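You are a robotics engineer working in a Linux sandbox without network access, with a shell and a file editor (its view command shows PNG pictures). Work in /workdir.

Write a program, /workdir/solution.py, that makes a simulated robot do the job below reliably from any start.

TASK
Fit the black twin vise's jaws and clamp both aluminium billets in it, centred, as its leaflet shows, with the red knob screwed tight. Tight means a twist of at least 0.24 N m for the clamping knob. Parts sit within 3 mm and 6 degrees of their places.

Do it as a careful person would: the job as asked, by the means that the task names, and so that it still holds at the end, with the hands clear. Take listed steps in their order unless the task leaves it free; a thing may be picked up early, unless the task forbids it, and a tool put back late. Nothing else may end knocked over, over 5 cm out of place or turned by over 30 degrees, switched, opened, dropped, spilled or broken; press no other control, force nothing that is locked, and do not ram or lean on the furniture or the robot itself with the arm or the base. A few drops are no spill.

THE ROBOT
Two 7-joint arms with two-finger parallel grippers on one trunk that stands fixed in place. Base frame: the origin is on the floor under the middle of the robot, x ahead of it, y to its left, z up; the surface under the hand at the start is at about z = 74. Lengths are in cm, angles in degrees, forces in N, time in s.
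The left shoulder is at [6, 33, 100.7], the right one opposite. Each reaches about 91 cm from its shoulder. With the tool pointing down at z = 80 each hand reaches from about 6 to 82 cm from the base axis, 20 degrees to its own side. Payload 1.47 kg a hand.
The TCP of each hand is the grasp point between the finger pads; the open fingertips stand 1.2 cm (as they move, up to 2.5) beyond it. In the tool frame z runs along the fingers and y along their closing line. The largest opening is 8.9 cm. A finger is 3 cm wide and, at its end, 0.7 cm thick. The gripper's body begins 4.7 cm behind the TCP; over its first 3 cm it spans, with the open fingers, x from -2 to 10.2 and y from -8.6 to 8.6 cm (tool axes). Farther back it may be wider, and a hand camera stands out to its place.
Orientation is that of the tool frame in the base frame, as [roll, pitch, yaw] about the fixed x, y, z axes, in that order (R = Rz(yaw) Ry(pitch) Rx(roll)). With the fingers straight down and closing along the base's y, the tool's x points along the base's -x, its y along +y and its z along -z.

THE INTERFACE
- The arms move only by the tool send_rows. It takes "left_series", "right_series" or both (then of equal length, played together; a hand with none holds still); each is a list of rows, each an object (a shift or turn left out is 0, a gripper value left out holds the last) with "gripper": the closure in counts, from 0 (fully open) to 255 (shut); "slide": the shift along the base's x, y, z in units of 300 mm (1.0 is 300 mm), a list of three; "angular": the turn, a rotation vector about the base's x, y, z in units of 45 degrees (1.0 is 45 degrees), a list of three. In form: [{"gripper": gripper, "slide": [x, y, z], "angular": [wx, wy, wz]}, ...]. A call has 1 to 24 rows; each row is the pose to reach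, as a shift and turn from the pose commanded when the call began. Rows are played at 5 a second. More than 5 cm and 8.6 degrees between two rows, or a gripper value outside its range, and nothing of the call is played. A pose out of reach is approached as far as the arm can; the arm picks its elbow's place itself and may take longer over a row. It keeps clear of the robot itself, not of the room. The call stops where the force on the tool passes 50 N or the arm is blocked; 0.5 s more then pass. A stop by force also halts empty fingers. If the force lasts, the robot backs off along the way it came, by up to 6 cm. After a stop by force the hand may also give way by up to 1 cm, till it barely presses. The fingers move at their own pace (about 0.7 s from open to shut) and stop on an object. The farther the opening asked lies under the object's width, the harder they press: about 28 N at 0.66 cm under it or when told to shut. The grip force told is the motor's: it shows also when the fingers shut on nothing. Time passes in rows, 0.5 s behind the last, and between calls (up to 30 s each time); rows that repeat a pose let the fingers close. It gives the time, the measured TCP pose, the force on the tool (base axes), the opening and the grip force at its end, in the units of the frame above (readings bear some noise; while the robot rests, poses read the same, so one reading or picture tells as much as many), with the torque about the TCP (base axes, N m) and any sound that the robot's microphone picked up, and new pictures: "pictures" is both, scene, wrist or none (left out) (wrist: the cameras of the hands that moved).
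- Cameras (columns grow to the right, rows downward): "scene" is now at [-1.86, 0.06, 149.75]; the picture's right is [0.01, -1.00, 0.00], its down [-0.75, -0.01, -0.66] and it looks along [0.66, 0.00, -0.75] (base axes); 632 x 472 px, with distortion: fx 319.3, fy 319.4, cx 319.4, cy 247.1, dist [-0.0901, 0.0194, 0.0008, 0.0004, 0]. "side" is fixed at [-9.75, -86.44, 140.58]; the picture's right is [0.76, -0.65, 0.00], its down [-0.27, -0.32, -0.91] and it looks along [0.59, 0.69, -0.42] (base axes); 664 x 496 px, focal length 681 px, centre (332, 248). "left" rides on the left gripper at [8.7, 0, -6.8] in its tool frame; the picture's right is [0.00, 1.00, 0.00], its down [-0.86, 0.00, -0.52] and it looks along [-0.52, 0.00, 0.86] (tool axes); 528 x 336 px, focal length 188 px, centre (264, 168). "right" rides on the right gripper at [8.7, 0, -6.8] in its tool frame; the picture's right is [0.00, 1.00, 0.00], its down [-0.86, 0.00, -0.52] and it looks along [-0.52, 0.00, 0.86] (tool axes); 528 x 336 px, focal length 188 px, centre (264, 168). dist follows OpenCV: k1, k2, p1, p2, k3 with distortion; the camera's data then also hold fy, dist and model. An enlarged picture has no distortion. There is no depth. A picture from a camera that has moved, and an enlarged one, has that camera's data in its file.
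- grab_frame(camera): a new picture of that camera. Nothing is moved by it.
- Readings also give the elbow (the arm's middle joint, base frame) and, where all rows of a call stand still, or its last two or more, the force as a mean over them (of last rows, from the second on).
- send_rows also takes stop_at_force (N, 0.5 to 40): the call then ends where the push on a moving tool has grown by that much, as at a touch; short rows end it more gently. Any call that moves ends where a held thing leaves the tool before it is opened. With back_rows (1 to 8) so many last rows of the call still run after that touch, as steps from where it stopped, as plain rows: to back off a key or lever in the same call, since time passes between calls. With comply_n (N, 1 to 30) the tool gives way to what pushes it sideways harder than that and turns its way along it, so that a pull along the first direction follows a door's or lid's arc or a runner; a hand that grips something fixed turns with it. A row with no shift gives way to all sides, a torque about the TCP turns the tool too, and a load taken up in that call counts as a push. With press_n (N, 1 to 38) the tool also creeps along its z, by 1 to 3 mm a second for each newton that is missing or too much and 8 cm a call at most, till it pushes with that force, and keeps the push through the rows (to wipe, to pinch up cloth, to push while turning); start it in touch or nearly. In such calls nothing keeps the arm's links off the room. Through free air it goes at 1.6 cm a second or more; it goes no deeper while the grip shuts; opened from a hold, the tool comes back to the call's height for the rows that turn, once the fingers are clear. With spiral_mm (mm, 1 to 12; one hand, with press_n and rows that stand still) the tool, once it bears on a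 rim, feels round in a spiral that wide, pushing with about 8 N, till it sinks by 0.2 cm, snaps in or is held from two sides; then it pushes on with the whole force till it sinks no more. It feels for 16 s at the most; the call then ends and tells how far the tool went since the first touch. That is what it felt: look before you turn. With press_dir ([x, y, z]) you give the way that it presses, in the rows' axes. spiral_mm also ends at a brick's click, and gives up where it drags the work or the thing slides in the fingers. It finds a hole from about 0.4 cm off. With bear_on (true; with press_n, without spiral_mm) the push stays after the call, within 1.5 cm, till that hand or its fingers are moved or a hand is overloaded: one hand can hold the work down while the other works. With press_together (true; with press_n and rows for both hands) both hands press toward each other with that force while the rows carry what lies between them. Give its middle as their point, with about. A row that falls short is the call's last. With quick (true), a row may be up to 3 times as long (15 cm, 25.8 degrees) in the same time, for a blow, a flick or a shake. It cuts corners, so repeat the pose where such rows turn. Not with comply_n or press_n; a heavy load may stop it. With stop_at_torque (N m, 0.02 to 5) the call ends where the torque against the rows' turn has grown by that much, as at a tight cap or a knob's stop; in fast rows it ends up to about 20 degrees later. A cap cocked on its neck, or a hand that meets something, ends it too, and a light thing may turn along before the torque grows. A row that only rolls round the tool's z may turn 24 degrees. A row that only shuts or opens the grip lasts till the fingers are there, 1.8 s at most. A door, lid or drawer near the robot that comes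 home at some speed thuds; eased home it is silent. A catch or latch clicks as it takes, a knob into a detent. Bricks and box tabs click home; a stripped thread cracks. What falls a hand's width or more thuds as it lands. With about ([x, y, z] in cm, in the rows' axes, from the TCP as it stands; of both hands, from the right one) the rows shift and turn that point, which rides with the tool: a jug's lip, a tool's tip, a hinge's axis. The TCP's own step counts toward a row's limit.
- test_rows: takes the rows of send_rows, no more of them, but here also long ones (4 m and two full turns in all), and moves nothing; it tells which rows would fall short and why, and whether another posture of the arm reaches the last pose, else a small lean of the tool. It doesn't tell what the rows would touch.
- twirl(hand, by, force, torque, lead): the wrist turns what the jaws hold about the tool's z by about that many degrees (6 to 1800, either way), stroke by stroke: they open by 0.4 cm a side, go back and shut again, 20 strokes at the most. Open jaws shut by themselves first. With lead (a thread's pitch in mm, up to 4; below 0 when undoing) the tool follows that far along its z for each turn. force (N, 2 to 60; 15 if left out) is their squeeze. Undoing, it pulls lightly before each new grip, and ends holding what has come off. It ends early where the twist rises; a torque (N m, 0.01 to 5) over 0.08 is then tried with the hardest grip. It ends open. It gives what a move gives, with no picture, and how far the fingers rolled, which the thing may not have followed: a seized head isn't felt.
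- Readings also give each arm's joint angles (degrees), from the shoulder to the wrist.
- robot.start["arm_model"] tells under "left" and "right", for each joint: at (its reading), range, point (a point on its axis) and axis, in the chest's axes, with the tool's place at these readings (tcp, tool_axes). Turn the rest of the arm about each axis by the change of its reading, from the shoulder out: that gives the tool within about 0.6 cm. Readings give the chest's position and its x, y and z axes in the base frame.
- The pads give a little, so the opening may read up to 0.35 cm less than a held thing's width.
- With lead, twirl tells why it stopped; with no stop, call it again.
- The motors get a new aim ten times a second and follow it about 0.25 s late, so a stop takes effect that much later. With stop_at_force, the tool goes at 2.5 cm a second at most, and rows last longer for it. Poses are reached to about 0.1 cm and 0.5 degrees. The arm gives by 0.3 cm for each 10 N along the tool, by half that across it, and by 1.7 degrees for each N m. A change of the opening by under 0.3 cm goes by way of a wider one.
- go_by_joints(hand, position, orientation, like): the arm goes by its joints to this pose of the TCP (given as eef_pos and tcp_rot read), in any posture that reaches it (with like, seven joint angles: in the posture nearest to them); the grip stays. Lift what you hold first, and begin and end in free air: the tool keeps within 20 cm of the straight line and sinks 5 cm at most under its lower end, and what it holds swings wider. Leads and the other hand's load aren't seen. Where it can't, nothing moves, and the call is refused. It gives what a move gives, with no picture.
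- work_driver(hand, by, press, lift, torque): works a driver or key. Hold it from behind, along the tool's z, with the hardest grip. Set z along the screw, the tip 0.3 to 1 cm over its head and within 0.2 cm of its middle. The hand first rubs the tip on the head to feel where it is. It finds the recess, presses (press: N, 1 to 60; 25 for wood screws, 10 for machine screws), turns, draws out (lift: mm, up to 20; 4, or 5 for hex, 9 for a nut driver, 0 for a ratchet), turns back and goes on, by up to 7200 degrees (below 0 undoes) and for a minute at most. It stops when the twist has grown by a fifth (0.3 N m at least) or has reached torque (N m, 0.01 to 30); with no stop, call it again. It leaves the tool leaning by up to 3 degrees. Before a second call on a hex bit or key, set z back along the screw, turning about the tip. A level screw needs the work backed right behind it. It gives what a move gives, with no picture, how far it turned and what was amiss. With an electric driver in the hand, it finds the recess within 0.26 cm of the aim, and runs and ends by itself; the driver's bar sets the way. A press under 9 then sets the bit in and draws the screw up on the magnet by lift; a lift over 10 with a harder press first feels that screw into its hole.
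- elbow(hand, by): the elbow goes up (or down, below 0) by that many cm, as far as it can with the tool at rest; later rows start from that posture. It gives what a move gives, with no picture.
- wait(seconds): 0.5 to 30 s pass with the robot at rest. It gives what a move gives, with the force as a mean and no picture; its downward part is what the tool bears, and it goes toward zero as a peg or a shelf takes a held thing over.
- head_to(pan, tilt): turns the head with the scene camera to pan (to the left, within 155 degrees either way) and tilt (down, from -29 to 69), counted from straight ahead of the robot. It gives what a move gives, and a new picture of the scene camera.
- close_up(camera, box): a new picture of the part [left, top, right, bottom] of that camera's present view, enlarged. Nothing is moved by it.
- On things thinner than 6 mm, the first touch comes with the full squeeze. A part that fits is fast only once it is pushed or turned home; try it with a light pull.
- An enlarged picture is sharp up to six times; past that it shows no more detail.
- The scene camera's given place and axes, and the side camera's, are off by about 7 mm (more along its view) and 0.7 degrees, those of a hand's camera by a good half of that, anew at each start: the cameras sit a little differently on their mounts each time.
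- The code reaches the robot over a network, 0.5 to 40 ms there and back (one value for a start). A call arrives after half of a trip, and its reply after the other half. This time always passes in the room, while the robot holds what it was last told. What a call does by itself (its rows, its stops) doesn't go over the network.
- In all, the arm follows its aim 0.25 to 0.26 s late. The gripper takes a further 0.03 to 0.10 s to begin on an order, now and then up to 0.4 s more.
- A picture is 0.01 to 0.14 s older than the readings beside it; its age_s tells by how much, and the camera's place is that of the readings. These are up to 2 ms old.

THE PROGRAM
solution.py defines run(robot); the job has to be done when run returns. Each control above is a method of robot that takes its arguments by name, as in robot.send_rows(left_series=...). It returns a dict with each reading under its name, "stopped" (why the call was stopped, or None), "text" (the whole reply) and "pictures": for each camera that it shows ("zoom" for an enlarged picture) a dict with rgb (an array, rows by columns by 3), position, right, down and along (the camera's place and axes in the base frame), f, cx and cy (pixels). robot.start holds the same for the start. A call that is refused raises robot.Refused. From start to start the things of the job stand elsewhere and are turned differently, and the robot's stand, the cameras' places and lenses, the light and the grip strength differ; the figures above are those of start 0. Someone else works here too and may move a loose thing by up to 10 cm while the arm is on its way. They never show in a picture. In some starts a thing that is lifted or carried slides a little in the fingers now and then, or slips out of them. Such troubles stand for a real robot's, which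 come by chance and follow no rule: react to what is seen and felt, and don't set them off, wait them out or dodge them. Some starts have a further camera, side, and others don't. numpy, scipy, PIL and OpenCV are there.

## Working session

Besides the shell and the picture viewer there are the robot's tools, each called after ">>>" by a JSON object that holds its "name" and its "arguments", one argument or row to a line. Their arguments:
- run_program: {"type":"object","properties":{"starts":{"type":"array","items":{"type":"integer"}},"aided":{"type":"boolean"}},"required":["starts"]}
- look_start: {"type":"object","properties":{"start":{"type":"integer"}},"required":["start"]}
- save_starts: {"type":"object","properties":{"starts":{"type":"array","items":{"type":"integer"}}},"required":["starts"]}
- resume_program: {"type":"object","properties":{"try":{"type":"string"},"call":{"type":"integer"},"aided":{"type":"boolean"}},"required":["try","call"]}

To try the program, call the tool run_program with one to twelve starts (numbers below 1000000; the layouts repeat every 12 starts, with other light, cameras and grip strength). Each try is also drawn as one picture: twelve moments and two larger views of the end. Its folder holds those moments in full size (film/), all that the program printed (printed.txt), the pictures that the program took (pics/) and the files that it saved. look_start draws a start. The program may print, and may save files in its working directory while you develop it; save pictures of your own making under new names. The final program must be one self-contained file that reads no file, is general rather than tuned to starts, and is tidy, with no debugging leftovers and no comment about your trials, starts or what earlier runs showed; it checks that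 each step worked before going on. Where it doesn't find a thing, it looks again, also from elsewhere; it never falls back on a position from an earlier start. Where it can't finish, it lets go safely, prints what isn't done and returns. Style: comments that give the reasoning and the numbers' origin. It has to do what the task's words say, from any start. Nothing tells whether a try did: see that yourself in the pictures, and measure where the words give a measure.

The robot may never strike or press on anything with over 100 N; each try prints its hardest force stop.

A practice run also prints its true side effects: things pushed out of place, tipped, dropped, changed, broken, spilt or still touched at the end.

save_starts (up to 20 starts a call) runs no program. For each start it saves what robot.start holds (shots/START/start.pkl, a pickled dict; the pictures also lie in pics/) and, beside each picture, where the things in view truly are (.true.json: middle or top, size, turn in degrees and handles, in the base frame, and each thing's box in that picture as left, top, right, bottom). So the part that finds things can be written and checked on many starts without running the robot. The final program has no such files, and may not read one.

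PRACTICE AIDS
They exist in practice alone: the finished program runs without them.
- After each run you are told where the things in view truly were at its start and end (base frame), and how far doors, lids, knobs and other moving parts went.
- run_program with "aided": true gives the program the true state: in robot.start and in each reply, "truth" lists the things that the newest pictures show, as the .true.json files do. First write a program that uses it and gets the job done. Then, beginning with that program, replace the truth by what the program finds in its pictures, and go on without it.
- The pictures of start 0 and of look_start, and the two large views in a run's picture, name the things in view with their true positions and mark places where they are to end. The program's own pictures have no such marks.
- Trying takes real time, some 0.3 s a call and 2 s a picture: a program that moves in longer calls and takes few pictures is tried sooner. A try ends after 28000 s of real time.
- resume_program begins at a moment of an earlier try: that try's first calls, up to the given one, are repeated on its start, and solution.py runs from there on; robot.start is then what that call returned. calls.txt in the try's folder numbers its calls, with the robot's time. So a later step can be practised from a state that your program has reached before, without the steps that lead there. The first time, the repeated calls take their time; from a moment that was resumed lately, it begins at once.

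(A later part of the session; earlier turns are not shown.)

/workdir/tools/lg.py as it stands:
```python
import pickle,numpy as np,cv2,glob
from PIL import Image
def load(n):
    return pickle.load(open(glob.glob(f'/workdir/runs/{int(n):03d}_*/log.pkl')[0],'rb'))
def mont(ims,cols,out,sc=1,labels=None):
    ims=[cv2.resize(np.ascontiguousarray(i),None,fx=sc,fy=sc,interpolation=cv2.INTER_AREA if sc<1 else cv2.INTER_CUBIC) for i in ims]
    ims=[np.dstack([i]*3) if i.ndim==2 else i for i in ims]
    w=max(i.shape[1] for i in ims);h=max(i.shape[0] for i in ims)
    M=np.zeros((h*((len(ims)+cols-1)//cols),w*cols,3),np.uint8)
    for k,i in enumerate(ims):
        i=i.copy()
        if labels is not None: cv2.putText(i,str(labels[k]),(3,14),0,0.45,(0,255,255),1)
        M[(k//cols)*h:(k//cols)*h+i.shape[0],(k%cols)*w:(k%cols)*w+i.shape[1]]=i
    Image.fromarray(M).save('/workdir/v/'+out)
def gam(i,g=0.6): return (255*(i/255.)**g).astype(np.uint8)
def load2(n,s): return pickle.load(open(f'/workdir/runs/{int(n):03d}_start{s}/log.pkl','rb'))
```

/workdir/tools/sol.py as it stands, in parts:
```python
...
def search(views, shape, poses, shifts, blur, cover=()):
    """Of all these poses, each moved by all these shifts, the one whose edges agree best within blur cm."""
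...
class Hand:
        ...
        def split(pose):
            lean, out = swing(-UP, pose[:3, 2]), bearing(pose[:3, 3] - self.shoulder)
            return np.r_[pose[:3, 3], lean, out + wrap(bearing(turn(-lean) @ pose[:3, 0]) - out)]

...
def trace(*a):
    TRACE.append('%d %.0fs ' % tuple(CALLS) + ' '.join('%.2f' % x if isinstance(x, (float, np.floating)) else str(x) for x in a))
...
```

>>> {"name": "run_program", "arguments": {
  "starts": [247,360,361,362,363,364,365,366,368,369,370,371]
}}

```text
start 247: the program ran to its end; ended at 568 s after 369 calls; force stops 0; side effects: none; picture: runs/018_start247/film.png
truly, at the start (base frame, cm): fixed jaw middle [59.5, 12.1, 75.1], turned -76.0 degrees; sliding jaw middle [64.7, 20.8, 75.1], turned -73.0 degrees; aluminium billet middle [74.1, 13.2, 75.7], turned -7.0 degrees; fixed jaw middle [52.2, -16.2, 75.1], turned 76.0 degrees; sliding jaw middle [77.3, -20.4, 75.1], turned 108.0 degrees; aluminium billet middle [79.6, -10.7, 75.7], turned 29.0 degrees; brass wedge middle [75.8, 23.1, 75.6], turned -92.0 degrees; clamping knob middle [67.1, -23.5, 75.8], turned -81.0 degrees; twist drill middle [64.9, 31.0, 79.2], turned -90.0 degrees; gold collet middle [64.9, 37.0, 76.0], turned -90.0 degrees; ruby stylus middle [71.1, 31.0, 78.6], turned -90.0 degrees; collet nut middle [71.1, 36.8, 77.1], turned -90.0 degrees; touch probe middle [77.3, 34.0, 77.5], turned -90.0 degrees
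truly, at the end (base frame, cm): fixed jaw middle [68.0, 5.7, 81.1], turned 90.0 degrees; sliding jaw middle [68.0, -0.9, 81.1], turned 90.0 degrees; aluminium billet middle [68.1, 2.1, 83.1], turned -90.0 degrees; fixed jaw middle [68.0, -11.7, 81.1], turned -90.0 degrees; sliding jaw middle [68.0, -5.2, 81.1], turned -90.0 degrees; aluminium billet middle [68.1, -8.2, 83.1], turned 90.0 degrees; brass wedge middle [68.0, -3.0, 81.8], turned -90.0 degrees; clamping knob middle [68.0, -3.0, 85.2], turned -67.0 degrees; collet chuck middle [67.5, 69.5, 80.9], turned -50.0 degrees; gold collet middle [64.9, 37.0, 76.0], turned -90.0 degrees
Setback: the aluminium billet is not where it was
Done: both billets are clamped and the knob is tight.

start 360: the program ran to its end; ended at 667 s after 505 calls; force stops 0; side effects: none; picture: runs/018_start360/film.png
truly, at the start (base frame, cm): fixed jaw middle [57.7, 11.4, 75.1], turned -85.0 degrees; sliding jaw middle [67.8, 24.0, 75.1], turned -93.0 degrees; aluminium billet middle [75.0, 15.9, 75.7], turned 1.0 degrees; fixed jaw middle [56.5, -9.0, 75.1], turned 105.0 degrees; sliding jaw middle [56.0, -19.3, 75.1], turned 125.0 degrees; aluminium billet middle [67.0, -20.0, 75.7], turned -29.0 degrees; brass wedge middle [66.6, 15.8, 75.6], turned -74.0 degrees; clamping knob middle [62.7, -30.6, 75.8], turned -90.0 degrees; twist drill middle [64.9, 31.0, 79.2], turned -90.0 degrees; gold collet middle [64.9, 37.0, 76.0], turned -90.0 degrees; ruby stylus middle [71.1, 31.0, 78.6], turned -90.0 degrees; collet nut middle [71.1, 36.8, 77.1], turned -90.0 degrees
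truly, at the end (base frame, cm): fixed jaw middle [68.0, 5.7, 81.1], turned 90.0 degrees; sliding jaw middle [68.0, -0.9, 81.1], turned 90.0 degrees; aluminium billet middle [68.0, 2.1, 83.1], turned -90.0 degrees; fixed jaw middle [68.0, -11.7, 81.1], turned -90.0 degrees; sliding jaw middle [68.0, -5.1, 81.1], turned -90.0 degrees; aluminium billet middle [68.2, -8.2, 83.1], turned 90.0 degrees; brass wedge middle [68.1, -3.0, 81.8], turned -90.0 degrees; clamping knob middle [68.0, -3.0, 85.2], turned 167.0 degrees; collet chuck middle [67.5, 69.5, 80.9], turned -50.0 degrees; gold collet middle [64.9, 37.0, 76.0], turned -90.0 degrees; twist drill middle [64.9, 31.0, 79.2], turned -90.0 degrees
Setback: the fixed jaw is not where it was
Setback: the right arm stopped: stopped in row 11 (right hand): the held thing left the tool; the commanded pose is now the measured one
Done: both billets are clamped and the knob is tight.

start 361: the program ran to its end; ended at 745 s after 532 calls; force stops 0; side effects: none; picture: runs/018_start361/film.png
truly, at the start (base frame, cm): fixed jaw middle [55.8, 5.5, 75.1], turned -106.0 degrees; sliding jaw middle [55.8, 15.3, 75.1], turned -102.0 degrees; aluminium billet middle [75.3, 16.5, 75.7], turned 30.0 degrees; fixed jaw middle [62.5, -20.5, 75.1], turned 89.0 degrees; sliding jaw middle [74.4, -23.3, 75.1], turned 88.0 degrees; aluminium billet middle [80.0, -11.2, 75.7], turned 5.0 degrees; brass wedge middle [66.4, 14.2, 75.6], turned -112.0 degrees; clamping knob middle [81.2, -29.6, 75.8], turned -76.0 degrees; twist drill middle [64.9, 31.0, 79.2], turned -90.0 degrees; gold collet middle [64.9, 37.0, 76.0], turned -90.0 degrees; ruby stylus middle [71.1, 31.0, 78.6], turned -90.0 degrees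; collet nut middle [71.1, 36.8, 77.1], turned -90.0 degrees
truly, at the end (base frame, cm): fixed jaw middle [68.0, 5.7, 81.1], turned 90.0 degrees; sliding jaw middle [68.0, -0.9, 81.1], turned 90.0 degrees; aluminium billet middle [68.0, 2.1, 83.1], turned -90.0 degrees; fixed jaw middle [68.0, -11.7, 81.1], turned -90.0 degrees; sliding jaw middle [68.0, -5.2, 81.1], turned -90.0 degrees; aluminium billet middle [68.0, -8.2, 83.1], turned 90.0 degrees; brass wedge middle [68.0, -3.0, 81.8], turned -90.0 degrees; clamping knob middle [68.0, -3.0, 85.2], turned -11.0 degrees; collet chuck middle [67.5, 69.5, 80.9], turned -50.0 degrees; gold collet middle [64.9, 37.0, 76.0], turned -90.0 degrees
Setback: the right arm stopped: stopped in row 4 (right hand): the held thing left the tool; the commanded pose is now the measured one
Setback: the right arm stopped: stopped in row 13 (right hand): the held thing left the tool; the commanded pose is now the measured one
Done: both billets are clamped and the knob is tight.

start 362: the program ran to its end; ended at 551 s after 352 calls; force stops 0; side effects: none; picture: runs/018_start362/film.png
truly, at the start (base frame, cm): fixed jaw middle [60.6, 11.2, 75.1], turned -68.0 degrees; sliding jaw middle [59.9, 22.2, 75.1], turned -97.0 degrees; aluminium billet middle [70.4, 13.5, 75.7], turned -9.0 degrees; fixed jaw middle [58.6, -20.7, 75.1], turned 102.0 degrees; sliding jaw middle [72.8, -21.5, 75.1], turned 90.0 degrees; aluminium billet middle [76.0, -14.9, 75.7], turned -2.0 degrees; brass wedge middle [78.9, 26.1, 75.6], turned -78.0 degrees; clamping knob middle [70.2, -30.7, 75.8], turned -122.0 degrees; twist drill middle [64.9, 31.0, 79.2], turned -90.0 degrees
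truly, at the end (base frame, cm): fixed jaw middle [68.0, 5.7, 81.1], turned 90.0 degrees; sliding jaw middle [68.0, -0.8, 81.1], turned 90.0 degrees; aluminium billet middle [68.2, 2.2, 83.1], turned -90.0 degrees; fixed jaw middle [68.0, -11.7, 81.1], turned -90.0 degrees; sliding jaw middle [68.0, -5.2, 81.1], turned -90.0 degrees; aluminium billet middle [68.0, -8.2, 83.1], turned 90.0 degrees; brass wedge middle [68.0, -3.0, 81.8], turned -90.0 degrees; clamping knob middle [68.0, -3.0, 85.2], turned -87.0 degrees; collet chuck middle [67.5, 69.5, 80.9], turned -50.0 degrees; gold collet middle [64.9, 37.0, 76.0], turned -90.0 degrees
Done: both billets are clamped and the knob is tight.

start 363: the program ran to its end; ended at 591 s after 387 calls; force stops 0; side effects: none; picture: runs/018_start363/film.png
truly, at the start (base frame, cm): fixed jaw middle [57.7, 2.7, 75.1], turned -116.0 degrees; sliding jaw middle [53.1, 15.4, 75.1], turned -72.0 degrees; aluminium billet middle [78.7, 13.8, 75.7], turned -27.0 degrees; fixed jaw middle [61.9, -21.9, 75.1], turned 97.0 degrees; sliding jaw middle [57.3, -30.2, 75.1], turned 99.0 degrees; aluminium billet middle [75.5, -21.1, 75.7], turned -22.0 degrees; brass wedge middle [68.4, 12.2, 75.6], turned -99.0 degrees; clamping knob middle [76.8, -30.4, 75.8], turned -109.0 degrees; twist drill middle [64.9, 31.0, 79.2], turned -90.0 degrees; gold collet middle [64.9, 37.0, 76.0], turned -90.0 degrees; ruby stylus middle [71.1, 31.0, 78.6], turned -90.0 degrees; collet nut middle [71.1, 36.8, 77.1], turned -90.0 degrees
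truly, at the end (base frame, cm): fixed jaw middle [68.0, 5.7, 81.1], turned 90.0 degrees; sliding jaw middle [68.0, -0.9, 81.1], turned 90.0 degrees; aluminium billet middle [68.0, 2.1, 83.1], turned -90.0 degrees; fixed jaw middle [68.0, -11.7, 81.1], turned -90.0 degrees; sliding jaw middle [68.0, -5.2, 81.1], turned -90.0 degrees; aluminium billet middle [68.0, -8.2, 83.1], turned 90.0 degrees; brass wedge middle [68.0, -3.0, 81.8], turned -90.0 degrees; clamping knob middle [68.0, -3.0, 85.2], turned -159.0 degrees; collet chuck middle [67.5, 69.5, 80.9], turned -50.0 degrees; gold collet middle [64.9, 37.0, 76.0], turned -90.0 degrees
Done: both billets are clamped and the knob is tight.

start 364: the program ran to its end; ended at 540 s after 352 calls; force stops 0; side effects: none; picture: runs/018_start364/film.png
truly, at the start (base frame, cm): fixed jaw middle [56.7, 11.5, 75.1], turned -87.0 degrees; sliding jaw middle [70.0, 22.7, 75.1], turned -59.0 degrees; aluminium billet middle [75.2, 14.2, 75.7], turned 19.0 degrees; fixed jaw middle [57.3, -16.3, 75.1], turned 64.0 degrees; sliding jaw middle [69.3, -21.7, 75.1], turned 116.0 degrees; aluminium billet middle [78.8, -20.9, 75.7], turned 34.0 degrees; brass wedge middle [66.1, 11.6, 75.6], turned -83.0 degrees; clamping knob middle [71.6, -30.4, 75.8], turned -93.0 degrees
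truly, at the end (base frame, cm): fixed jaw middle [68.0, 5.7, 81.1], turned 90.0 degrees; sliding jaw middle [68.0, -0.9, 81.1], turned 90.0 degrees; aluminium billet middle [68.0, 2.1, 83.1], turned -90.0 degrees; fixed jaw middle [68.0, -11.7, 81.1], turned -90.0 degrees; sliding jaw middle [68.0, -5.1, 81.1], turned -90.0 degrees; aluminium billet middle [68.0, -8.2, 83.1], turned 90.0 degrees; brass wedge middle [68.0, -3.0, 81.8], turned -90.0 degrees; clamping knob middle [68.0, -3.0, 85.2], turned -70.0 degrees; collet chuck middle [67.5, 69.5, 80.9], turned -50.0 degrees; gold collet middle [64.9, 37.0, 76.0], turned -90.0 degrees
Done: both billets are clamped and the knob is tight.

start 365: the program ran to its end; ended at 667 s after 432 calls; force stops 0; side effects: none; picture: runs/018_start365/film.png
truly, at the start (base frame, cm): fixed jaw middle [64.2, 14.6, 75.1], turned -85.0 degrees; sliding jaw middle [53.0, 9.9, 75.1], turned -80.0 degrees; aluminium billet middle [74.0, 13.6, 75.7], turned 25.0 degrees; fixed jaw middle [62.8, -16.5, 75.1], turned 54.0 degrees; sliding jaw middle [54.6, -29.0, 75.1], turned 116.0 degrees; aluminium billet middle [79.2, -17.9, 75.7], turned 4.0 degrees; brass wedge middle [74.6, 25.0, 75.6], turned -88.0 degrees; clamping knob middle [72.7, -28.5, 75.8], turned -66.0 degrees; twist drill middle [64.9, 31.0, 79.2], turned -90.0 degrees; gold collet middle [64.9, 37.0, 76.0], turned -90.0 degrees; ruby stylus middle [71.1, 31.0, 78.6], turned -90.0 degrees
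truly, at the end (base frame, cm): fixed jaw middle [68.0, 5.7, 81.1], turned 89.0 degrees; sliding jaw middle [68.0, -0.9, 81.1], turned 90.0 degrees; aluminium billet middle [68.0, 2.2, 83.1], turned -91.0 degrees; fixed jaw middle [68.0, -11.7, 81.1], turned -90.0 degrees; sliding jaw middle [68.0, -5.1, 81.1], turned -90.0 degrees; aluminium billet middle [67.9, -8.1, 83.1], turned 90.0 degrees; brass wedge middle [68.1, -3.0, 81.8], turned 90.0 degrees; clamping knob middle [68.0, -3.0, 85.2], turned 176.0 degrees; collet chuck middle [67.5, 69.5, 80.9], turned -50.0 degrees; gold collet middle [64.9, 37.0, 76.0], turned -90.0 degrees
Setback: the right arm stopped: stopped in row 10 (right hand): the held thing left the tool; the commanded pose is now the measured one
Setback: the fingers did not close on the brass wedge as they should
Done: both billets are clamped and the knob is tight.

start 366: the program ran to its end; ended at 582 s after 407 calls; force stops 0; side effects: none; picture: runs/018_start366/film.png
truly, at the start (base frame, cm): fixed jaw middle [55.0, 8.3, 75.1], turned -87.0 degrees; sliding jaw middle [54.1, 21.2, 75.1], turned -61.0 degrees; aluminium billet middle [73.5, 12.5, 75.7], turned 24.0 degrees; fixed jaw middle [55.0, -13.2, 75.1], turned 128.0 degrees; sliding jaw middle [72.9, -20.9, 75.1], turned 59.0 degrees; aluminium billet middle [82.4, -13.9, 75.7], turned -5.0 degrees; brass wedge middle [75.5, 24.8, 75.6], turned -78.0 degrees; clamping knob middle [63.1, -23.7, 75.8], turned -82.0 degrees; twist drill middle [64.9, 31.0, 79.2], turned -90.0 degrees; gold collet middle [64.9, 37.0, 76.0], turned -90.0 degrees; ruby stylus middle [71.1, 31.0, 78.6], turned -90.0 degrees
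truly, at the end (base frame, cm): fixed jaw middle [68.0, 5.7, 81.1], turned 90.0 degrees; sliding jaw middle [68.0, -0.9, 81.1], turned 90.0 degrees; aluminium billet middle [68.1, 2.1, 83.1], turned -90.0 degrees; fixed jaw middle [68.0, -11.7, 81.1], turned -90.0 degrees; sliding jaw middle [68.0, -5.2, 81.1], turned -90.0 degrees; aluminium billet middle [68.1, -8.2, 83.1], turned 90.0 degrees; brass wedge middle [68.0, -3.0, 81.8], turned -90.0 degrees; clamping knob middle [68.0, -3.0, 85.2], turned -21.0 degrees; collet chuck middle [67.5, 69.5, 80.9], turned -50.0 degrees; gold collet middle [64.9, 37.0, 76.0], turned -90.0 degrees
Done: both billets are clamped and the knob is tight.

start 368: the program ran to its end; ended at 633 s after 413 calls; force stops 0; side effects: none; picture: runs/018_start368/film.png
truly, at the start (base frame, cm): fixed jaw middle [61.8, 12.8, 75.1], turned -67.0 degrees; sliding jaw middle [67.5, 24.3, 75.1], turned -130.0 degrees; aluminium billet middle [75.3, 14.2, 75.7], turned -28.0 degrees; fixed jaw middle [67.4, -21.5, 75.1], turned 97.0 degrees; sliding jaw middle [58.3, -15.1, 75.1], turned 87.0 degrees; aluminium billet middle [77.6, -21.6, 75.7], turned 23.0 degrees; brass wedge middle [76.8, 21.8, 75.6], turned -86.0 degrees; clamping knob middle [86.6, -24.6, 75.8], turned -98.0 degrees; twist drill middle [64.9, 31.0, 79.2], turned -90.0 degrees; gold collet middle [64.9, 37.0, 76.0], turned -90.0 degrees
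truly, at the end (base frame, cm): fixed jaw middle [68.0, 5.7, 81.1], turned 90.0 degrees; sliding jaw middle [68.0, -0.9, 81.1], turned 90.0 degrees; aluminium billet middle [68.0, 2.1, 83.1], turned -90.0 degrees; fixed jaw middle [68.0, -11.7, 81.1], turned -90.0 degrees; sliding jaw middle [68.0, -5.2, 81.1], turned -90.0 degrees; aluminium billet middle [68.1, -8.2, 83.1], turned -90.0 degrees; brass wedge middle [68.1, -3.0, 81.8], turned -90.0 degrees; clamping knob middle [68.0, -3.0, 85.2], turned 81.0 degrees; collet chuck middle [67.5, 69.5, 80.9], turned -50.0 degrees; gold collet middle [64.9, 37.0, 76.0], turned -90.0 degrees
Done: both billets are clamped and the knob is tight.

start 369: the program ran to its end; ended at 643 s after 442 calls; force stops 0; side effects: none; picture: runs/018_start369/film.png
truly, at the start (base frame, cm): fixed jaw middle [57.9, 5.1, 75.1], turned -112.0 degrees; sliding jaw middle [60.3, 19.0, 75.1], turned -94.0 degrees; aluminium billet middle [77.5, 15.0, 75.7], turned 21.0 degrees; fixed jaw middle [58.1, -14.7, 75.1], turned 121.0 degrees; sliding jaw middle [64.7, -26.6, 75.1], turned 111.0 degrees; aluminium billet middle [77.8, -22.1, 75.7], turned -1.0 degrees; brass wedge middle [64.4, 12.2, 75.6], turned -106.0 degrees; clamping knob middle [76.3, -30.6, 75.8], turned -126.0 degrees; twist drill middle [64.9, 31.0, 79.2], turned -90.0 degrees; gold collet middle [64.9, 37.0, 76.0], turned -90.0 degrees; ruby stylus middle [71.1, 31.0, 78.6], turned -90.0 degrees; collet nut middle [71.1, 36.8, 77.1], turned -90.0 degrees
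truly, at the end (base frame, cm): fixed jaw middle [68.0, -11.7, 81.1], turned -90.0 degrees; sliding jaw middle [68.0, -0.9, 81.1], turned 90.0 degrees; aluminium billet middle [68.0, 2.2, 83.1], turned -90.0 degrees; fixed jaw middle [68.0, 5.7, 81.1], turned 90.0 degrees; sliding jaw middle [68.0, -5.1, 81.1], turned -90.0 degrees; aluminium billet middle [68.1, -8.2, 83.1], turned 90.0 degrees; brass wedge middle [68.0, -3.0, 81.8], turned -90.0 degrees; clamping knob middle [68.0, -3.0, 85.2], turned 52.0 degrees; collet chuck middle [67.5, 69.5, 80.9], turned -50.0 degrees; gold collet middle [64.9, 37.0, 76.0], turned -90.0 degrees
Setback: the right arm stopped: stopped in row 3 (right hand): the held thing left the tool; the commanded pose is now the measured one
Done: both billets are clamped and the knob is tight.

start 370: the program ran to its end; ended at 596 s after 569 calls; force stops 0; side effects: none; picture: runs/018_start370/film.png
truly, at the start (base frame, cm): fixed jaw middle [59.9, 12.5, 75.1], turned -77.0 degrees; sliding jaw middle [60.5, 22.2, 75.1], turned -63.0 degrees; aluminium billet middle [79.0, 15.7, 75.7], turned -5.0 degrees; fixed jaw middle [55.7, -14.4, 75.1], turned 111.0 degrees; sliding jaw middle [62.9, -29.0, 75.1], turned 124.0 degrees; aluminium billet middle [72.5, -19.4, 75.7], turned -33.0 degrees; brass wedge middle [74.0, 24.9, 75.6], turned -108.0 degrees; clamping knob middle [74.6, -29.9, 75.8], turned -80.0 degrees
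truly, at the end (base frame, cm): fixed jaw middle [68.0, 5.7, 81.1], turned 90.0 degrees; sliding jaw middle [68.0, -0.9, 81.1], turned 90.0 degrees; aluminium billet middle [68.0, 2.1, 83.1], turned -89.0 degrees; fixed jaw middle [68.0, -11.7, 81.1], turned -89.0 degrees; sliding jaw middle [68.0, -5.1, 81.1], turned -90.0 degrees; aluminium billet middle [68.0, -8.2, 83.1], turned 91.0 degrees; brass wedge middle [68.1, -3.0, 81.8], turned 90.0 degrees; clamping knob middle [74.6, -29.9, 75.8], turned -80.0 degrees; collet chuck middle [67.5, 69.5, 80.9], turned -50.0 degrees; gold collet middle [64.9, 37.0, 76.0], turned -90.0 degrees
Setback: the clamping knob lies otherwise than it seemed
Setback: the clamping knob lies otherwise than it seemed
Setback: the clamping knob lies otherwise than it seemed
Setback: the clamping knob lies otherwise than it seemed
Setback: the clamping knob lies otherwise than it seemed
Setback: the clamping knob lies otherwise than it seemed
Setback: the clamping knob lies otherwise than it seemed
Setback: the clamping knob lies otherwise than it seemed
Setback: the clamping knob lies otherwise than it seemed
Setback: the clamping knob lies otherwise than it seemed
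Setback: the clamping knob lies otherwise than it seemed
Setback: the clamping knob lies otherwise than it seemed
Setback: the clamping knob lies otherwise than it seemed
Not done: too many tries have failed. Still to fit: clamping knob

start 371: the program ran to its end; ended at 810 s after 500 calls; force stops 0; side effects: none; picture: runs/018_start371/film.png
truly, at the start (base frame, cm): fixed jaw middle [54.4, 8.8, 75.1], turned -59.0 degrees; sliding jaw middle [71.5, 24.6, 75.1], turned -81.0 degrees; aluminium billet middle [74.7, 11.3, 75.7], turned 26.0 degrees; fixed jaw middle [58.2, -19.4, 75.1], turned 81.0 degrees; sliding jaw middle [60.9, -27.8, 75.1], turned 80.0 degrees; aluminium billet middle [75.7, -18.3, 75.7], turned -31.0 degrees; brass wedge middle [63.5, 11.9, 75.6], turned -78.0 degrees; clamping knob middle [86.9, -28.6, 75.8], turned -128.0 degrees; twist drill middle [64.9, 31.0, 79.2], turned -90.0 degrees; gold collet middle [64.9, 37.0, 76.0], turned -90.0 degrees; ruby stylus middle [71.1, 31.0, 78.6], turned -90.0 degrees
truly, at the end (base frame, cm): fixed jaw middle [68.0, 5.7, 81.1], turned 90.0 degrees; sliding jaw middle [68.0, -0.9, 81.1], turned 90.0 degrees; aluminium billet middle [68.0, 2.2, 83.1], turned -90.0 degrees; fixed jaw middle [68.0, -11.7, 81.1], turned -90.0 degrees; sliding jaw middle [68.0, -5.2, 81.1], turned -90.0 degrees; aluminium billet middle [68.1, -8.2, 83.1], turned -90.0 degrees; brass wedge middle [68.0, -3.0, 81.8], turned -90.0 degrees; clamping knob middle [68.0, -3.0, 85.2], turned 107.0 degrees; collet chuck middle [67.5, 69.5, 80.9], turned -50.0 degrees; gold collet middle [64.9, 37.0, 76.0], turned -90.0 degrees
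Setback: the fixed jaw did not come along
Setback: the left arm stopped: stopped in row 10 (left hand): the held thing left the tool; the commanded pose is now the measured one
Done: both billets are clamped and the knob is tight.
```

```bash
cd /workdir; grep "knob\|close" runs/018_start370/trace.txt | cut -c1-150 | tail -56 | head -20; grep "vise\|sighting" runs/018_start370/trace.txt | cut -c1-250; grep -h " close " runs/018_start370/trace.txt | head -9; echo; for d in runs/016_* runs/018_*; do grep -A1 "plan clamping" $d/trace.txt | grep close | head -1 | cut -d' ' -f3-; done; cd tools; python3 - <<'E'
from lg import *
d=pickle.load(open('/workdir/runs/018_start370/dev.pkl','rb'))
mont(d['over'][-13:-9],2,'a.png',1)
E
```

```text
301 356s found clamping knob 0.61 [33] [ 75.19 -30.07  74.  ]
306 364s close 0.66 [44] [ 0.07 -0.11 -0.01 -0.01 -0.05  0.1 ]
334 387s found clamping knob 0.62 [34] [ 75.18 -30.07  74.  ]
340 400s close 0.82 [46] [ 0.33 -0.   -0.01  0.09 -0.04  0.01]
370 430s found clamping knob 0.61 [33] [ 75.19 -30.06  74.  ]
370 430s plan clamping knob 4.87 1 3.50 0.01 [ 75.17 -30.06  74.07] [67.98 -2.98 83.57] 0.00
374 436s close 0.64 [30] [-0.6   0.13  0.01 -0.03  0.02 -8.  ]
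374 436s SETBACK the clamping knob lies otherwise than it seemed []
386 443s found clamping knob 0.62 [34] [ 75.18 -30.07  74.  ]
386 443s plan clamping knob 4.87 1 3.50 0.01 [ 75.18 -30.07  74.07] [67.98 -2.98 83.57] 0.00
390 450s close 0.64 [29] [-0.62  0.13  0.01 -0.05  0.   -7.97]
390 450s SETBACK the clamping knob lies otherwise than it seemed []
402 456s found clamping knob 0.61 [33] [ 75.19 -30.07  74.  ]
402 456s plan clamping knob 4.87 1 3.50 0.01 [ 75.19 -30.07  74.07] [67.98 -2.98 83.57] 0.00
406 462s close 0.61 [28] [-0.62  0.12  0.01 -0.05  0.01 -7.98]
406 462s SETBACK the clamping knob lies otherwise than it seemed []
418 468s found clamping knob 0.60 [33] [ 75.19 -30.07  74.  ]
418 468s plan clamping knob 4.87 1 3.50 0.01 [ 75.19 -30.07  74.07] [67.98 -2.98 83.57] 0.00
422 474s close 0.63 [29] [-0.62  0.15  0.01 -0.04  0.01 -8.01]
422 474s SETBACK the clamping knob lies otherwise than it seemed []
27 31s sighting 0.85
31 35s sighting 0.83
35 37s sighting 0.74
39 41s sighting 0.84
43 45s sighting 0.87
47 48s sighting 0.85
61 68s sighting 0.82
65 72s sighting 0.82
69 74s sighting 0.77
73 77s sighting 0.81
77 81s sighting 0.82
81 84s sighting 0.81
84 92s vise [-0.02  0.02  0.07  0.    0.    0.62] [0.7  1.32 1.86 3.19 0.82 0.76 1.03 1.76 0.55 2.71 0.88 1.34 0.55]
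97 105s close 0.73 [53, 33] [ 0.22  0.    0.    0.05 -0.01  0.41]
127 138s close 0.67 [58, 42] [-0.11  0.17 -0.02 -0.08 -0.02  1.09]
158 172s close 0.67 [34, 26] [-0.42  0.16 -0.01  0.09  0.05  0.32]
191 221s close 0.66 [50, 24] [0.3  0.07 0.   0.08 0.03 0.46]
224 256s close 0.84 [56] [-0.32  0.03  0.01  0.06 -0.01  0.21]
281 341s close 0.92 [49] [ 0.03 -0.01 -0.02  0.01  0.    0.36]
306 364s close 0.66 [44] [ 0.07 -0.11 -0.01 -0.01 -0.05  0.1 ]
340 400s close 0.82 [46] [ 0.33 -0.   -0.01  0.09 -0.04  0.01]
374 436s close 0.64 [30] [-0.6   0.13  0.01 -0.03  0.02 -8.  ]

close 0.63 [29] [-0.19  0.12  0.01 -0.07  0.01 -4.06]
close 0.53 [21] [ -0.13   0.08   0.01   0.01   0.   -12.01]
close 0.60 [28] [ 0.1   0.08  0.01  0.02 -0.08 11.71]
close 0.57 [25] [-0.24  0.13  0.01  0.   -0.06 -4.01]
close 0.65 [30] [ 0.03  0.04  0.01 -0.07 -0.04 -4.03]
close 0.60 [27] [ -0.36   0.22   0.01  -0.09  -0.01 -11.95]
close 0.66 [29] [-0.06  0.09  0.01 -0.06  0.01  3.99]
close 0.59 [23] [-0.24  0.08  0.01 -0.01  0.01  7.97]
close 0.54 [24] [-0.2   0.1   0.01 -0.   -0.02 -0.01]
close 0.55 [25] [-0.07  0.15  0.01 -0.08  0.03 -3.98]
close 0.59 [22] [-0.21  0.16  0.01 -0.02  0.02  3.99]
close 0.64 [29] [-0.15  0.09  0.01 -0.08 -0.    7.95]
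close 0.58 [25] [-0.32  0.02  0.01  0.05 -0.07 -0.23]
close 0.69 [27] [-0.19  0.11  0.02 -0.    0.01 -4.  ]
close 0.62 [29] [ -0.05   0.06   0.01  -0.03   0.01 -11.97]
close 0.50 [22] [ -0.24   0.12   0.01  -0.01  -0.01 -12.01]
close 0.58 [26] [ -0.1    0.16   0.01  -0.08   0.02 -11.98]
close 0.60 [28] [ 0.01  0.07  0.01  0.   -0.09 -8.1 ]
close 0.58 [27] [-0.16  0.12  0.01 -0.07  0.   12.01]
close 0.60 [23] [-0.18  0.07  0.01 -0.01  0.02 -8.03]
close 0.55 [25] [-0.28  0.04  0.    0.04 -0.    7.99]
close 0.64 [30] [-0.6   0.13  0.01 -0.03  0.02 -8.  ]
close 0.56 [22] [-0.18  0.05  0.01 -0.01  0.04  3.99]
```

View /workdir/v/a.png

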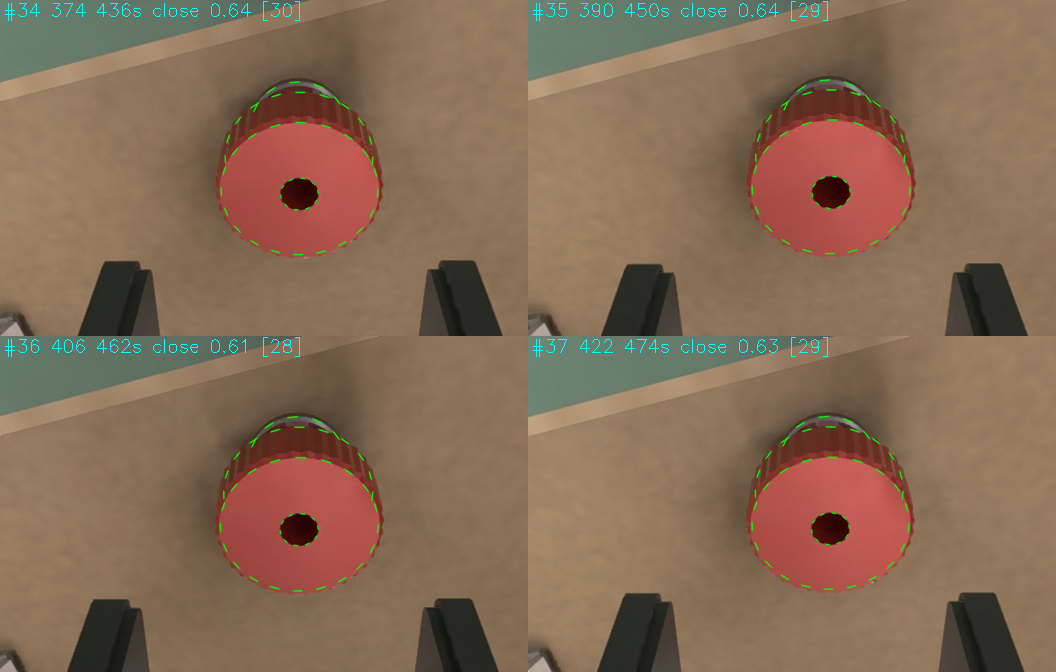

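```bash
cd /workdir/tools && cat > margins.py <<'E'
import re,glob,sys,numpy as np,collections
np.set_printoptions(suppress=True,precision=2,linewidth=200)
N=r'-?\d+\.?\d*'; D=collections.defaultdict(list)
for r in sys.argv[1:]:
  for f in sorted(glob.glob(f'/workdir/runs/{r}_*/trace.txt')):
    s=f.split('start')[1].split('/')[0]; cur=''; L=open(f).read().splitlines()
    for i,l in enumerate(L):
        w=l.split(' ',2)[2]; v=[float(x) for x in re.findall(N,w.split('err')[0])]; k=w.split()[0]
        nm=re.search('fixed|sliding|billet|wedge|knob',w); nm=nm and nm.group()
        nxt=L[i+1] if i+1<len(L) else ''
        if k=='plan': cur=nm
        if k=='vise': D['vise'].append(v[:6])
        if k=='sighting': D['sight'].append(v[0])
        if k=='close':
            if 'SETBACK' in nxt and s!='370': print(s,cur,w)
            elif 'SETBACK' not in nxt: D['close '+cur].append([v[0],np.linalg.norm(v[-6:-3]),abs(v[-1]),v[1]/v[2] if len(v)==9 else 0])
        if k=='placed': D['placed%d '%v[0]+nm].append(v[1:8])
        if k=='held': D['held '+cur].append(v[:5])
        if k=='grasp': D['grasp '+cur].append(v[:4])
        if k=='found' and v[0]>.3: D['found '+nm].append(v[0])
        if k=='hunt': D['hunt'].append(v[3])
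        if k=='down': D['down '+cur].append(v[:4])
        if k=='spiral': D['spiral '+cur].append(v[:3])
for k in sorted(D):
    a=np.array(D[k])
    if k.startswith('found'): print(k,'false<=',a[a<.46].max(initial=0),'true>=',np.sort(a[a>=.46])[[0,5,20]])
    elif k=='hunt': print(k,np.sort(a))
    else: print(k,len(a),a.min(0),a.max(0))
E
python3 margins.py 016 018
```

```text
240 billet close 0.09 [5] [ 0.43 -0.46 -0.    0.01  0.01 11.58]
241 fixed close 0.46 [34, 40] [  0.31  -0.84   0.02  -0.01  -0.08 179.55]
244 sliding close 0.39 [28, 14] [-0.81  0.96  0.   -0.04 -0.02 -3.08]
247 sliding close 0.79 [65, 42] [-0.03 -0.05  0.01 -0.03  0.02  0.06]
247 sliding close 0.80 [75, 42] [-0.    0.    0.01 -0.02  0.01 -0.01]
247 sliding close 0.81 [64, 38] [ 0.01 -0.02  0.   -0.02  0.01  0.  ]
247 sliding close 0.79 [63, 39] [ 0.    0.02  0.   -0.02  0.02  0.02]
247 sliding close 0.81 [64, 40] [-0.01 -0.01  0.   -0.02  0.03 -0.01]
247 sliding close 0.80 [65, 23] [-0.    0.01  0.01 -0.02  0.02 -0.11]
247 sliding close 0.80 [65, 41] [ 0.01  0.01  0.   -0.   -0.01 -0.02]
247 sliding close 0.82 [76, 41] [ 0.   -0.01  0.01 -0.03  0.01  0.09]
247 sliding close 0.80 [63, 38] [-0.01  0.01 -0.   -0.02 -0.01 -0.04]
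247 sliding close 0.81 [64, 38] [ 0.02 -0.   -0.   -0.01 -0.01  0.07]
247 sliding close 0.79 [65, 40] [-0.    0.    0.    0.    0.01 -0.09]
247 sliding close 0.81 [64, 31] [-0.    0.01 -0.   -0.    0.    0.05]
250 fixed close 0.18 [9, 12] [  -0.87    0.91    0.      0.     -0.   -165.85]
251 knob close 0.06 [3] [ 0.83  0.61  0.    0.   -0.   -4.  ]
247 billet close 0.06 [3] [-0.79 -0.49  0.    0.    0.   -6.38]
360 fixed close 0.17 [6, 13] [  -0.55    0.71   -0.      0.01   -0.02 -178.74]
close billet 49 [0.65 0.04 0.   0.  ] [0.94 0.33 0.74 0.  ]
close fixed 52 [0.53 0.01 0.   1.12] [0.81 0.22 1.44 2.48]
close knob 34 [0.5  0.03 0.   0.  ] [ 0.71  0.42 12.01  0.  ]
close sliding 53 [0.55 0.01 0.01 1.13] [0.82 0.45 0.79 2.44]
close wedge 29 [0.54 0.02 0.01 0.  ] [0.82 0.34 0.5  0.  ]
down billet 46 [ 0.   -0.1  -0.45 -0.06] [0.   0.14 0.1  0.13]
down fixed 48 [ 0.   -0.11 -0.16 -0.01] [0.   0.13 0.07 1.4 ]
down knob 22 [ 0.   -0.17 -0.13 -0.02] [0.   0.04 0.17 0.17]
down sliding 47 [ 0.   -0.18 -0.11 -0.04] [0.   0.13 0.07 0.46]
down wedge 23 [ 0.   -0.01 -0.08 -0.34] [0.   0.08 0.11 3.62]
found billet false<= 0.45 true>= [0.46 0.46 0.49]
found fixed false<= 0.31 true>= [0.64 0.68 0.7 ]
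found knob false<= 0.0 true>= [0.58 0.6  0.6 ]
found sliding false<= 0.42 true>= [0.61 0.63 0.7 ]
found wedge false<= 0.35 true>= [0.66 0.69 0.73]
grasp billet 49 [ 0.34 -0.13  0.   -0.04] [0.84 0.04 0.   0.01]
grasp fixed 52 [ 0.06 -0.14  0.   -0.01] [ 0.67  0.09  0.   -0.  ]
grasp knob 34 [ 0.33 -0.2  -0.   -0.02] [ 0.71  0.03 -0.    0.01]
grasp sliding 52 [ 0.39 -0.13  0.   -0.  ] [0.7  0.06 0.   0.01]
grasp wedge 28 [ 0.45 -0.1   0.   -0.04] [0.77 0.05 0.   0.03]
held billet 46 [ 0.45 -0.15 -0.15 -0.77  4.45] [0.94 0.07 0.76 0.29 7.09]
held fixed 48 [ 0.55 -0.03 -0.03 -1.22  3.56] [0.83 0.03 0.73 1.43 7.05]
held knob 33 [ 0.41 -0.   -0.19 -0.78  3.46] [0.96 0.09 0.1  0.54 3.84]
held sliding 49 [ 0.52 -0.04 -0.09 -1.68  6.97] [0.82 0.03 0.35 0.66 7.06]
held wedge 27 [ 0.26 -0.07 -0.02 -0.34  4.96] [0.86 0.13 1.62 1.1  5.11]
hunt [0.72 0.76 0.77 0.78 0.78 0.79 0.8  0.8  0.81 0.81 0.82 0.82 0.83 0.87]
placed1 billet 47 [ 0.81 -0.12 -0.42 -0.11 -0.72 -3.02 -0.49] [0.94 0.28 0.14 0.06 0.97 0.86 2.34]
placed1 fixed 48 [ 0.58 -0.15 -0.1  -0.24 -1.04 -2.16 -0.9 ] [0.85 0.15 0.12 0.05 0.96 3.27 1.36]
placed1 knob 22 [ 0.58 -0.14 -0.19  0.14 -0.33 -0.75 -0.  ] [ 0.82  0.07  0.03  0.36  2.37  0.85 -0.  ]
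placed1 sliding 47 [ 0.61 -0.15 -0.09 -0.13 -0.52 -2.04 -0.77] [0.94 0.11 0.08 0.13 0.9  3.62 1.03]
placed1 wedge 23 [ 0.73 -0.37 -0.11 -0.5  -0.39 -1.2   0.04] [0.96 0.07 0.09 0.06 1.81 3.59 1.32]
placed4 billet 5 [ 0.66 -0.07 -0.42 -0.   -0.12 -0.2   0.07] [0.73 0.04 0.06 0.12 0.21 0.38 1.5 ]
placed4 fixed 9 [ 0.56 -0.1  -0.02  0.01 -0.52 -0.73 -0.18] [0.72 0.04 0.04 0.1  0.16 2.36 0.41]
placed4 knob 1 [ 0.6  -0.02  0.03 -0.    0.32  0.24 -0.  ] [ 0.6  -0.02  0.03 -0.    0.32  0.24 -0.  ]
placed4 sliding 7 [ 0.58 -0.09 -0.01 -0.03 -0.13 -2.22 -0.41] [0.75 0.22 0.06 0.11 0.24 0.95 0.27]
placed4 wedge 1 [ 0.65 -0.03 -0.01 -0.17  0.05  0.5   0.33] [ 0.65 -0.03 -0.01 -0.17  0.05  0.5   0.33]
sight 288 0.61 0.89
spiral fixed 21 [-0.12 -0.14 -0.17] [ 0.21  0.11 -0.  ]
spiral knob 3 [-0.02 -0.13 -0.07] [ 0.05 -0.08  0.  ]
spiral sliding 17 [-0.27 -0.07 -0.3 ] [0.19 0.17 0.11]
spiral wedge 1 [ 0.16  0.12 -0.34] [ 0.16  0.12 -0.34]
vise 24 [-0.02 -0.02 -0.14  0.    0.   -0.26] [0.02 0.03 0.08 0.   0.   0.62]
```

```bash
cd /workdir; for d in runs/016_* runs/018_*; do echo "${d#*start}: $(grep 'found alum' $d/trace.txt | awk -v c=$(grep ' vise ' $d/trace.txt | cut -d' ' -f1) '$1==c' | cut -d' ' -f6- | tr -s ' ' | tr '\n' '|') hunts $(grep -c ' hunt ' $d/trace.txt)"; done; grep -h -B4 -A12 "down 0 True \[.* -0.45" runs/018*/trace.txt | grep -v found | cut -c1-150
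```

```text
240: 0.85 [54] [ 67.08 -19.99 151.38]|0.77 [65] [74.97 15.92 1.8 ]|0.27 [24] [84.76 33.2 -2.69]|0.24 [23] [ 86.47 -21.71 -7.62]|0.22 [21] [ 85.07 -11.73 -2.07]|0.22 [21] [ 85.04 41.46 -12.01]| hunts 0
241: 0.79 [66] [75.36 16.58 30.14]|0.76 [50] [ 80. -11.19 4.75]|0.23 [33] [75.15 30.26 90.12]|0.22 [22] [ 87.36 -10.94 0.32]|0.22 [27] [84.45 52.68 -0.24]|0.20 [20] [ 85.34 41.59 -11.69]| hunts 0
242: 0.86 [48] [ 76.02 -14.94 -2.64]|0.82 [53] [ 70.57 13.54 170.9 ]|0.34 [30] [ 84.71 -12.14 -6.13]|0.28 [23] [85.3 33.26 -0.08]|0.23 [22] [85.18 -7.93 -6.5 ]|0.23 [18] [ 84.22 -26.08 77.09]|0.22 [20] [ 85.54 41.61 -10.41]| hunts 2
243: 0.84 [54] [ 75.65 -21.14 158.61]|0.78 [51] [ 78.69 13.8 152.83]|0.27 [33] [84.06 52.36 -0.62]|0.25 [24] [84.9 33.13 -1.63]|0.24 [36] [74.94 30.14 89.77]|0.21 [21] [ 84.54 -25.02 70.49]| hunts 0
244: 0.84 [68] [ 78.83 -20.87 33.5 ]|0.79 [67] [75.36 14.23 19.22]|0.26 [23] [85.28 33.32 0.09]|0.24 [20] [85.9 -3.82 -2.96]|0.24 [22] [85.36 37.71 -0.92]|0.23 [22] [ 85.44 41.61 -10.43]|0.23 [21] [85.38 39.6 0.89]|0.21 [18] [ 84.75 -17.13 -11.15]| hunts 0
245: 0.85 [72] [74.01 13.62 25.27]|0.81 [63] [ 79.42 -17.99 3.84]|0.30 [27] [ 87.88 -17.66 3.18]|0.24 [23] [86.47 -5.19 2.75]|0.21 [20] [ 86.51 -14.83 -4.94]| hunts 0
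246: 0.85 [62] [73.64 12.47 24.28]|0.84 [68] [ 82.46 -13.96 -5.76]|0.26 [27] [84.7 -7.17 -6.68]|0.23 [20] [85.1 37.54 -0.32]|0.22 [20] [85.09 -2.33 -0.24]|0.22 [20] [ 85.25 41.43 -10.76]| hunts 0
247: 0.84 [69] [74.19 13.29 -6.62]|0.77 [48] [ 79.71 -10.75 29.61]|0.22 [32] [75.1 30.23 90.17]|0.20 [20] [ 85.17 41.55 -11. ]| hunts 0
248: 0.86 [55] [ 75.33 14.21 152.6 ]|0.78 [61] [ 77.78 -21.62 23.04]|0.32 [24] [ 83.86 -13.09 81.03]|0.27 [20] [84.68 -6.7 85.67]|0.25 [28] [84.2 52.51 -0.1 ]|0.23 [21] [ 85.04 41.44 -11.01]|0.23 [22] [84.67 33.19 0.5 ]|0.20 [21] [85.02 6.77 -7.25]| hunts 0
249: 0.82 [67] [ 77.92 -22.22 -1.47]|0.77 [66] [77.63 14.99 21.3 ]|0.30 [30] [ 86.34 -24.56 -0.54]|0.24 [25] [ 86.5 -14.46 -3.7 ]|0.24 [24] [ 86.38 -22.48 -0.75]|0.21 [22] [ 85.46 -28.17 -0.21]|0.20 [21] [ 85.3 41.31 -10.03]| hunts 2
250: 0.86 [53] [ 72.51 -19.44 146.72]|0.77 [63] [79.11 15.7 -4.72]|0.24 [31] [84.3 52.6 -1.95]|0.22 [33] [75.09 30.21 89.76]|0.20 [20] [84.89 33.21 -2.85]| hunts 0
251: 0.85 [50] [ 75.83 -18.42 148.77]|0.83 [56] [74.83 11.32 25.92]|0.33 [32] [85.44 16.23 -0.69]|0.33 [24] [84.36 3.15 92.28]|0.29 [25] [85.4 6.19 -0.28]|0.24 [21] [ 82.64 -12.99 83.21]|0.21 [20] [ 85.31 41.51 -11.23]| hunts 2
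247: 0.85 [69] [74.22 13.28 -6.78]|0.80 [49] [ 79.73 -10.76 29.5 ]|0.29 [27] [92.41 1.71 0.16]|0.26 [26] [90.72 -5.94 -0.55]|0.23 [23] [91.04 32.01 90.03]|0.23 [22] [86. 31.99 90.18]| hunts 0
360: 0.82 [51] [ 67.13 -19.98 151.36]|0.77 [66] [75. 15.98 1.78]|0.35 [31] [89.44 10.92 96.44]|0.35 [30] [90.91 1.53 -9.47]|0.33 [28] [91.62 -6.4 83.56]|0.27 [24] [85.85 32.1 90.2 ]|0.26 [24] [ 87.94 -26.61 78.25]|0.25 [22] [90.9 32.12 90.29]| hunts 1
361: 0.84 [54] [ 80.06 -11.2 4.52]|0.76 [63] [75.44 16.59 30.02]|0.28 [26] [90.93 3.27 0.61]|0.27 [25] [91.61 -6.82 -0.71]|0.26 [24] [91.39 32.02 90.1 ]|0.26 [23] [86.15 32.02 90.33]|0.24 [24] [ 89.68 -23.77 89.81]| hunts 2
362: 0.88 [53] [ 70.37 13.47 171.21]|0.83 [46] [ 76. -14.96 -2.38]|0.55 [48] [91.55 -7.08 84.3 ]|0.41 [38] [91.13 3.42 87.18]|0.31 [29] [91.02 -0.58 -4.11]|0.28 [29] [ 85.14 -27.27 75.17]|0.27 [24] [85.81 31.85 90.43]|0.25 [23] [90.84 31.83 89.83]| hunts 0
363: 0.85 [54] [ 75.65 -21.1 158.38]|0.80 [52] [ 78.82 13.86 152.79]|0.50 [43] [91.56 -5.03 86.02]|0.30 [30] [90.77 1.51 -3.37]|0.26 [32] [91.26 12.07 95.27]|0.26 [25] [ 84.89 -24.22 73.11]|0.25 [23] [91.12 32.06 89.95]|0.24 [23] [86. 32.05 90.15]| hunts 0
364: 0.80 [67] [75.21 14.21 19.35]|0.80 [65] [ 78.92 -20.9 33.77]|0.39 [34] [90.92 2.02 85.29]|0.29 [28] [91.53 8.23 0.55]|0.27 [25] [85.81 32. 90.18]|0.26 [25] [90.78 32.02 88.74]|0.25 [23] [ 86.03 -18.63 79.47]|0.20 [19] [85.67 41.61 90.57]| hunts 0
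365: 0.86 [64] [ 79.12 -17.99 3.33]|0.82 [67] [74.22 13.6 24.64]|0.51 [47] [91.31 10.99 94.12]|0.34 [30] [ 92.51 8.29 -10.08]|0.29 [27] [ 88.74 -20.24 80.5 ]|0.28 [30] [91.01 17.45 98.45]|0.28 [23] [86.18 31.95 90.03]|0.26 [23] [91.21 31.94 89.49]| hunts 1
366: 0.81 [66] [ 82.52 -13.96 -5.63]|0.77 [56] [73.55 12.48 24.5 ]|0.46 [45] [90.95 9.63 93.71]|0.31 [29] [90.72 5.45 1.16]|0.27 [29] [90.72 16.06 98.02]|0.24 [24] [ 86.73 -20.61 82.86]|0.23 [21] [85.8 31.89 90.53]|0.22 [22] [90.84 31.91 90.11]| hunts 0
368: 0.85 [55] [ 75.28 14.2 152.6 ]|0.83 [66] [ 77.69 -21.6 23.02]|0.50 [41] [91.3 7.65 90.01]|0.47 [43] [91.44 17.93 94.47]|0.35 [27] [ 83.83 -13.1 80.75]|0.29 [26] [ 91.27 15.88 -14.55]|0.29 [27] [89.58 31.95 89.88]|0.27 [24] [85.84 31.93 90.82]| hunts 0
369: 0.81 [66] [ 78. -22.13 -1.17]|0.78 [67] [77.44 15.08 21.87]|0.33 [33] [90.83 1.59 86.52]|0.28 [28] [ 91.83 -1.21 -11.92]|0.28 [30] [90.81 8.2 94.09]|0.23 [23] [90.19 32.13 90.17]|0.21 [21] [85.69 32.05 92.27]| hunts 1
370: 0.83 [51] [ 72.79 -19.45 147.24]|0.77 [63] [78.87 15.77 -3.95]|0.50 [45] [91.26 -2.75 87.64]|0.27 [24] [ 91.67 5.06 -13.59]|0.25 [29] [90.7 14.32 96.91]|0.23 [22] [90.5 32.08 90.33]|0.23 [22] [85.44 32.03 90.69]|0.21 [20] [ 85.16 -23.13 78.36]| hunts 1
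371: 0.85 [51] [ 75.83 -18.36 149. ]|0.82 [55] [74.76 11.35 25.9 ]|0.57 [46] [91.12 8.04 92.32]|0.34 [29] [ 90.93 25.63 101.17]|0.34 [29] [92.36 16.68 -0.12]|0.27 [23] [85.94 31.96 90.53]|0.23 [20] [ 82.43 -12.76 78.75]|0.20 [18] [85.85 42.5 84.8 ]| hunts 2
224 256s close 0.84 [56] [-0.32  0.03  0.01  0.06 -0.01  0.21]
226 260s gripped 7.02 [ 1.   1.5 -0.3] [-0.36 -0.03 -0.07  0.36 -0.15  0.64]
228 260s grasp 0.52 [ 0.  0. -0.] 
233 267s held 0.65 [ 0.02 -0.03 -0.18] 7.02 
235 270s down 0 True [ 0.05 -0.45  0.04 -0.23 -0.03  0.34] [-0.6 -0.6 -2.1]
239 272s placed 1 aluminium billet 0.90 [ 0.07 -0.42 -0.01  0.11 -0.24  1.65] 
253 286s placed 4 aluminium billet 0.67 [-0.   -0.42 -0.    0.16  0.11  1.5 ] 
267 304s hunt aluminium billet [68.04 -8.11 83.22] 0.78 [67.59 -8.11 83.22] 
277 333s plan aluminium billet 1.00 1 7.00 0.10 [67.59 -8.11 81.47] [68.04 -8.11 81.47] 0.00
```

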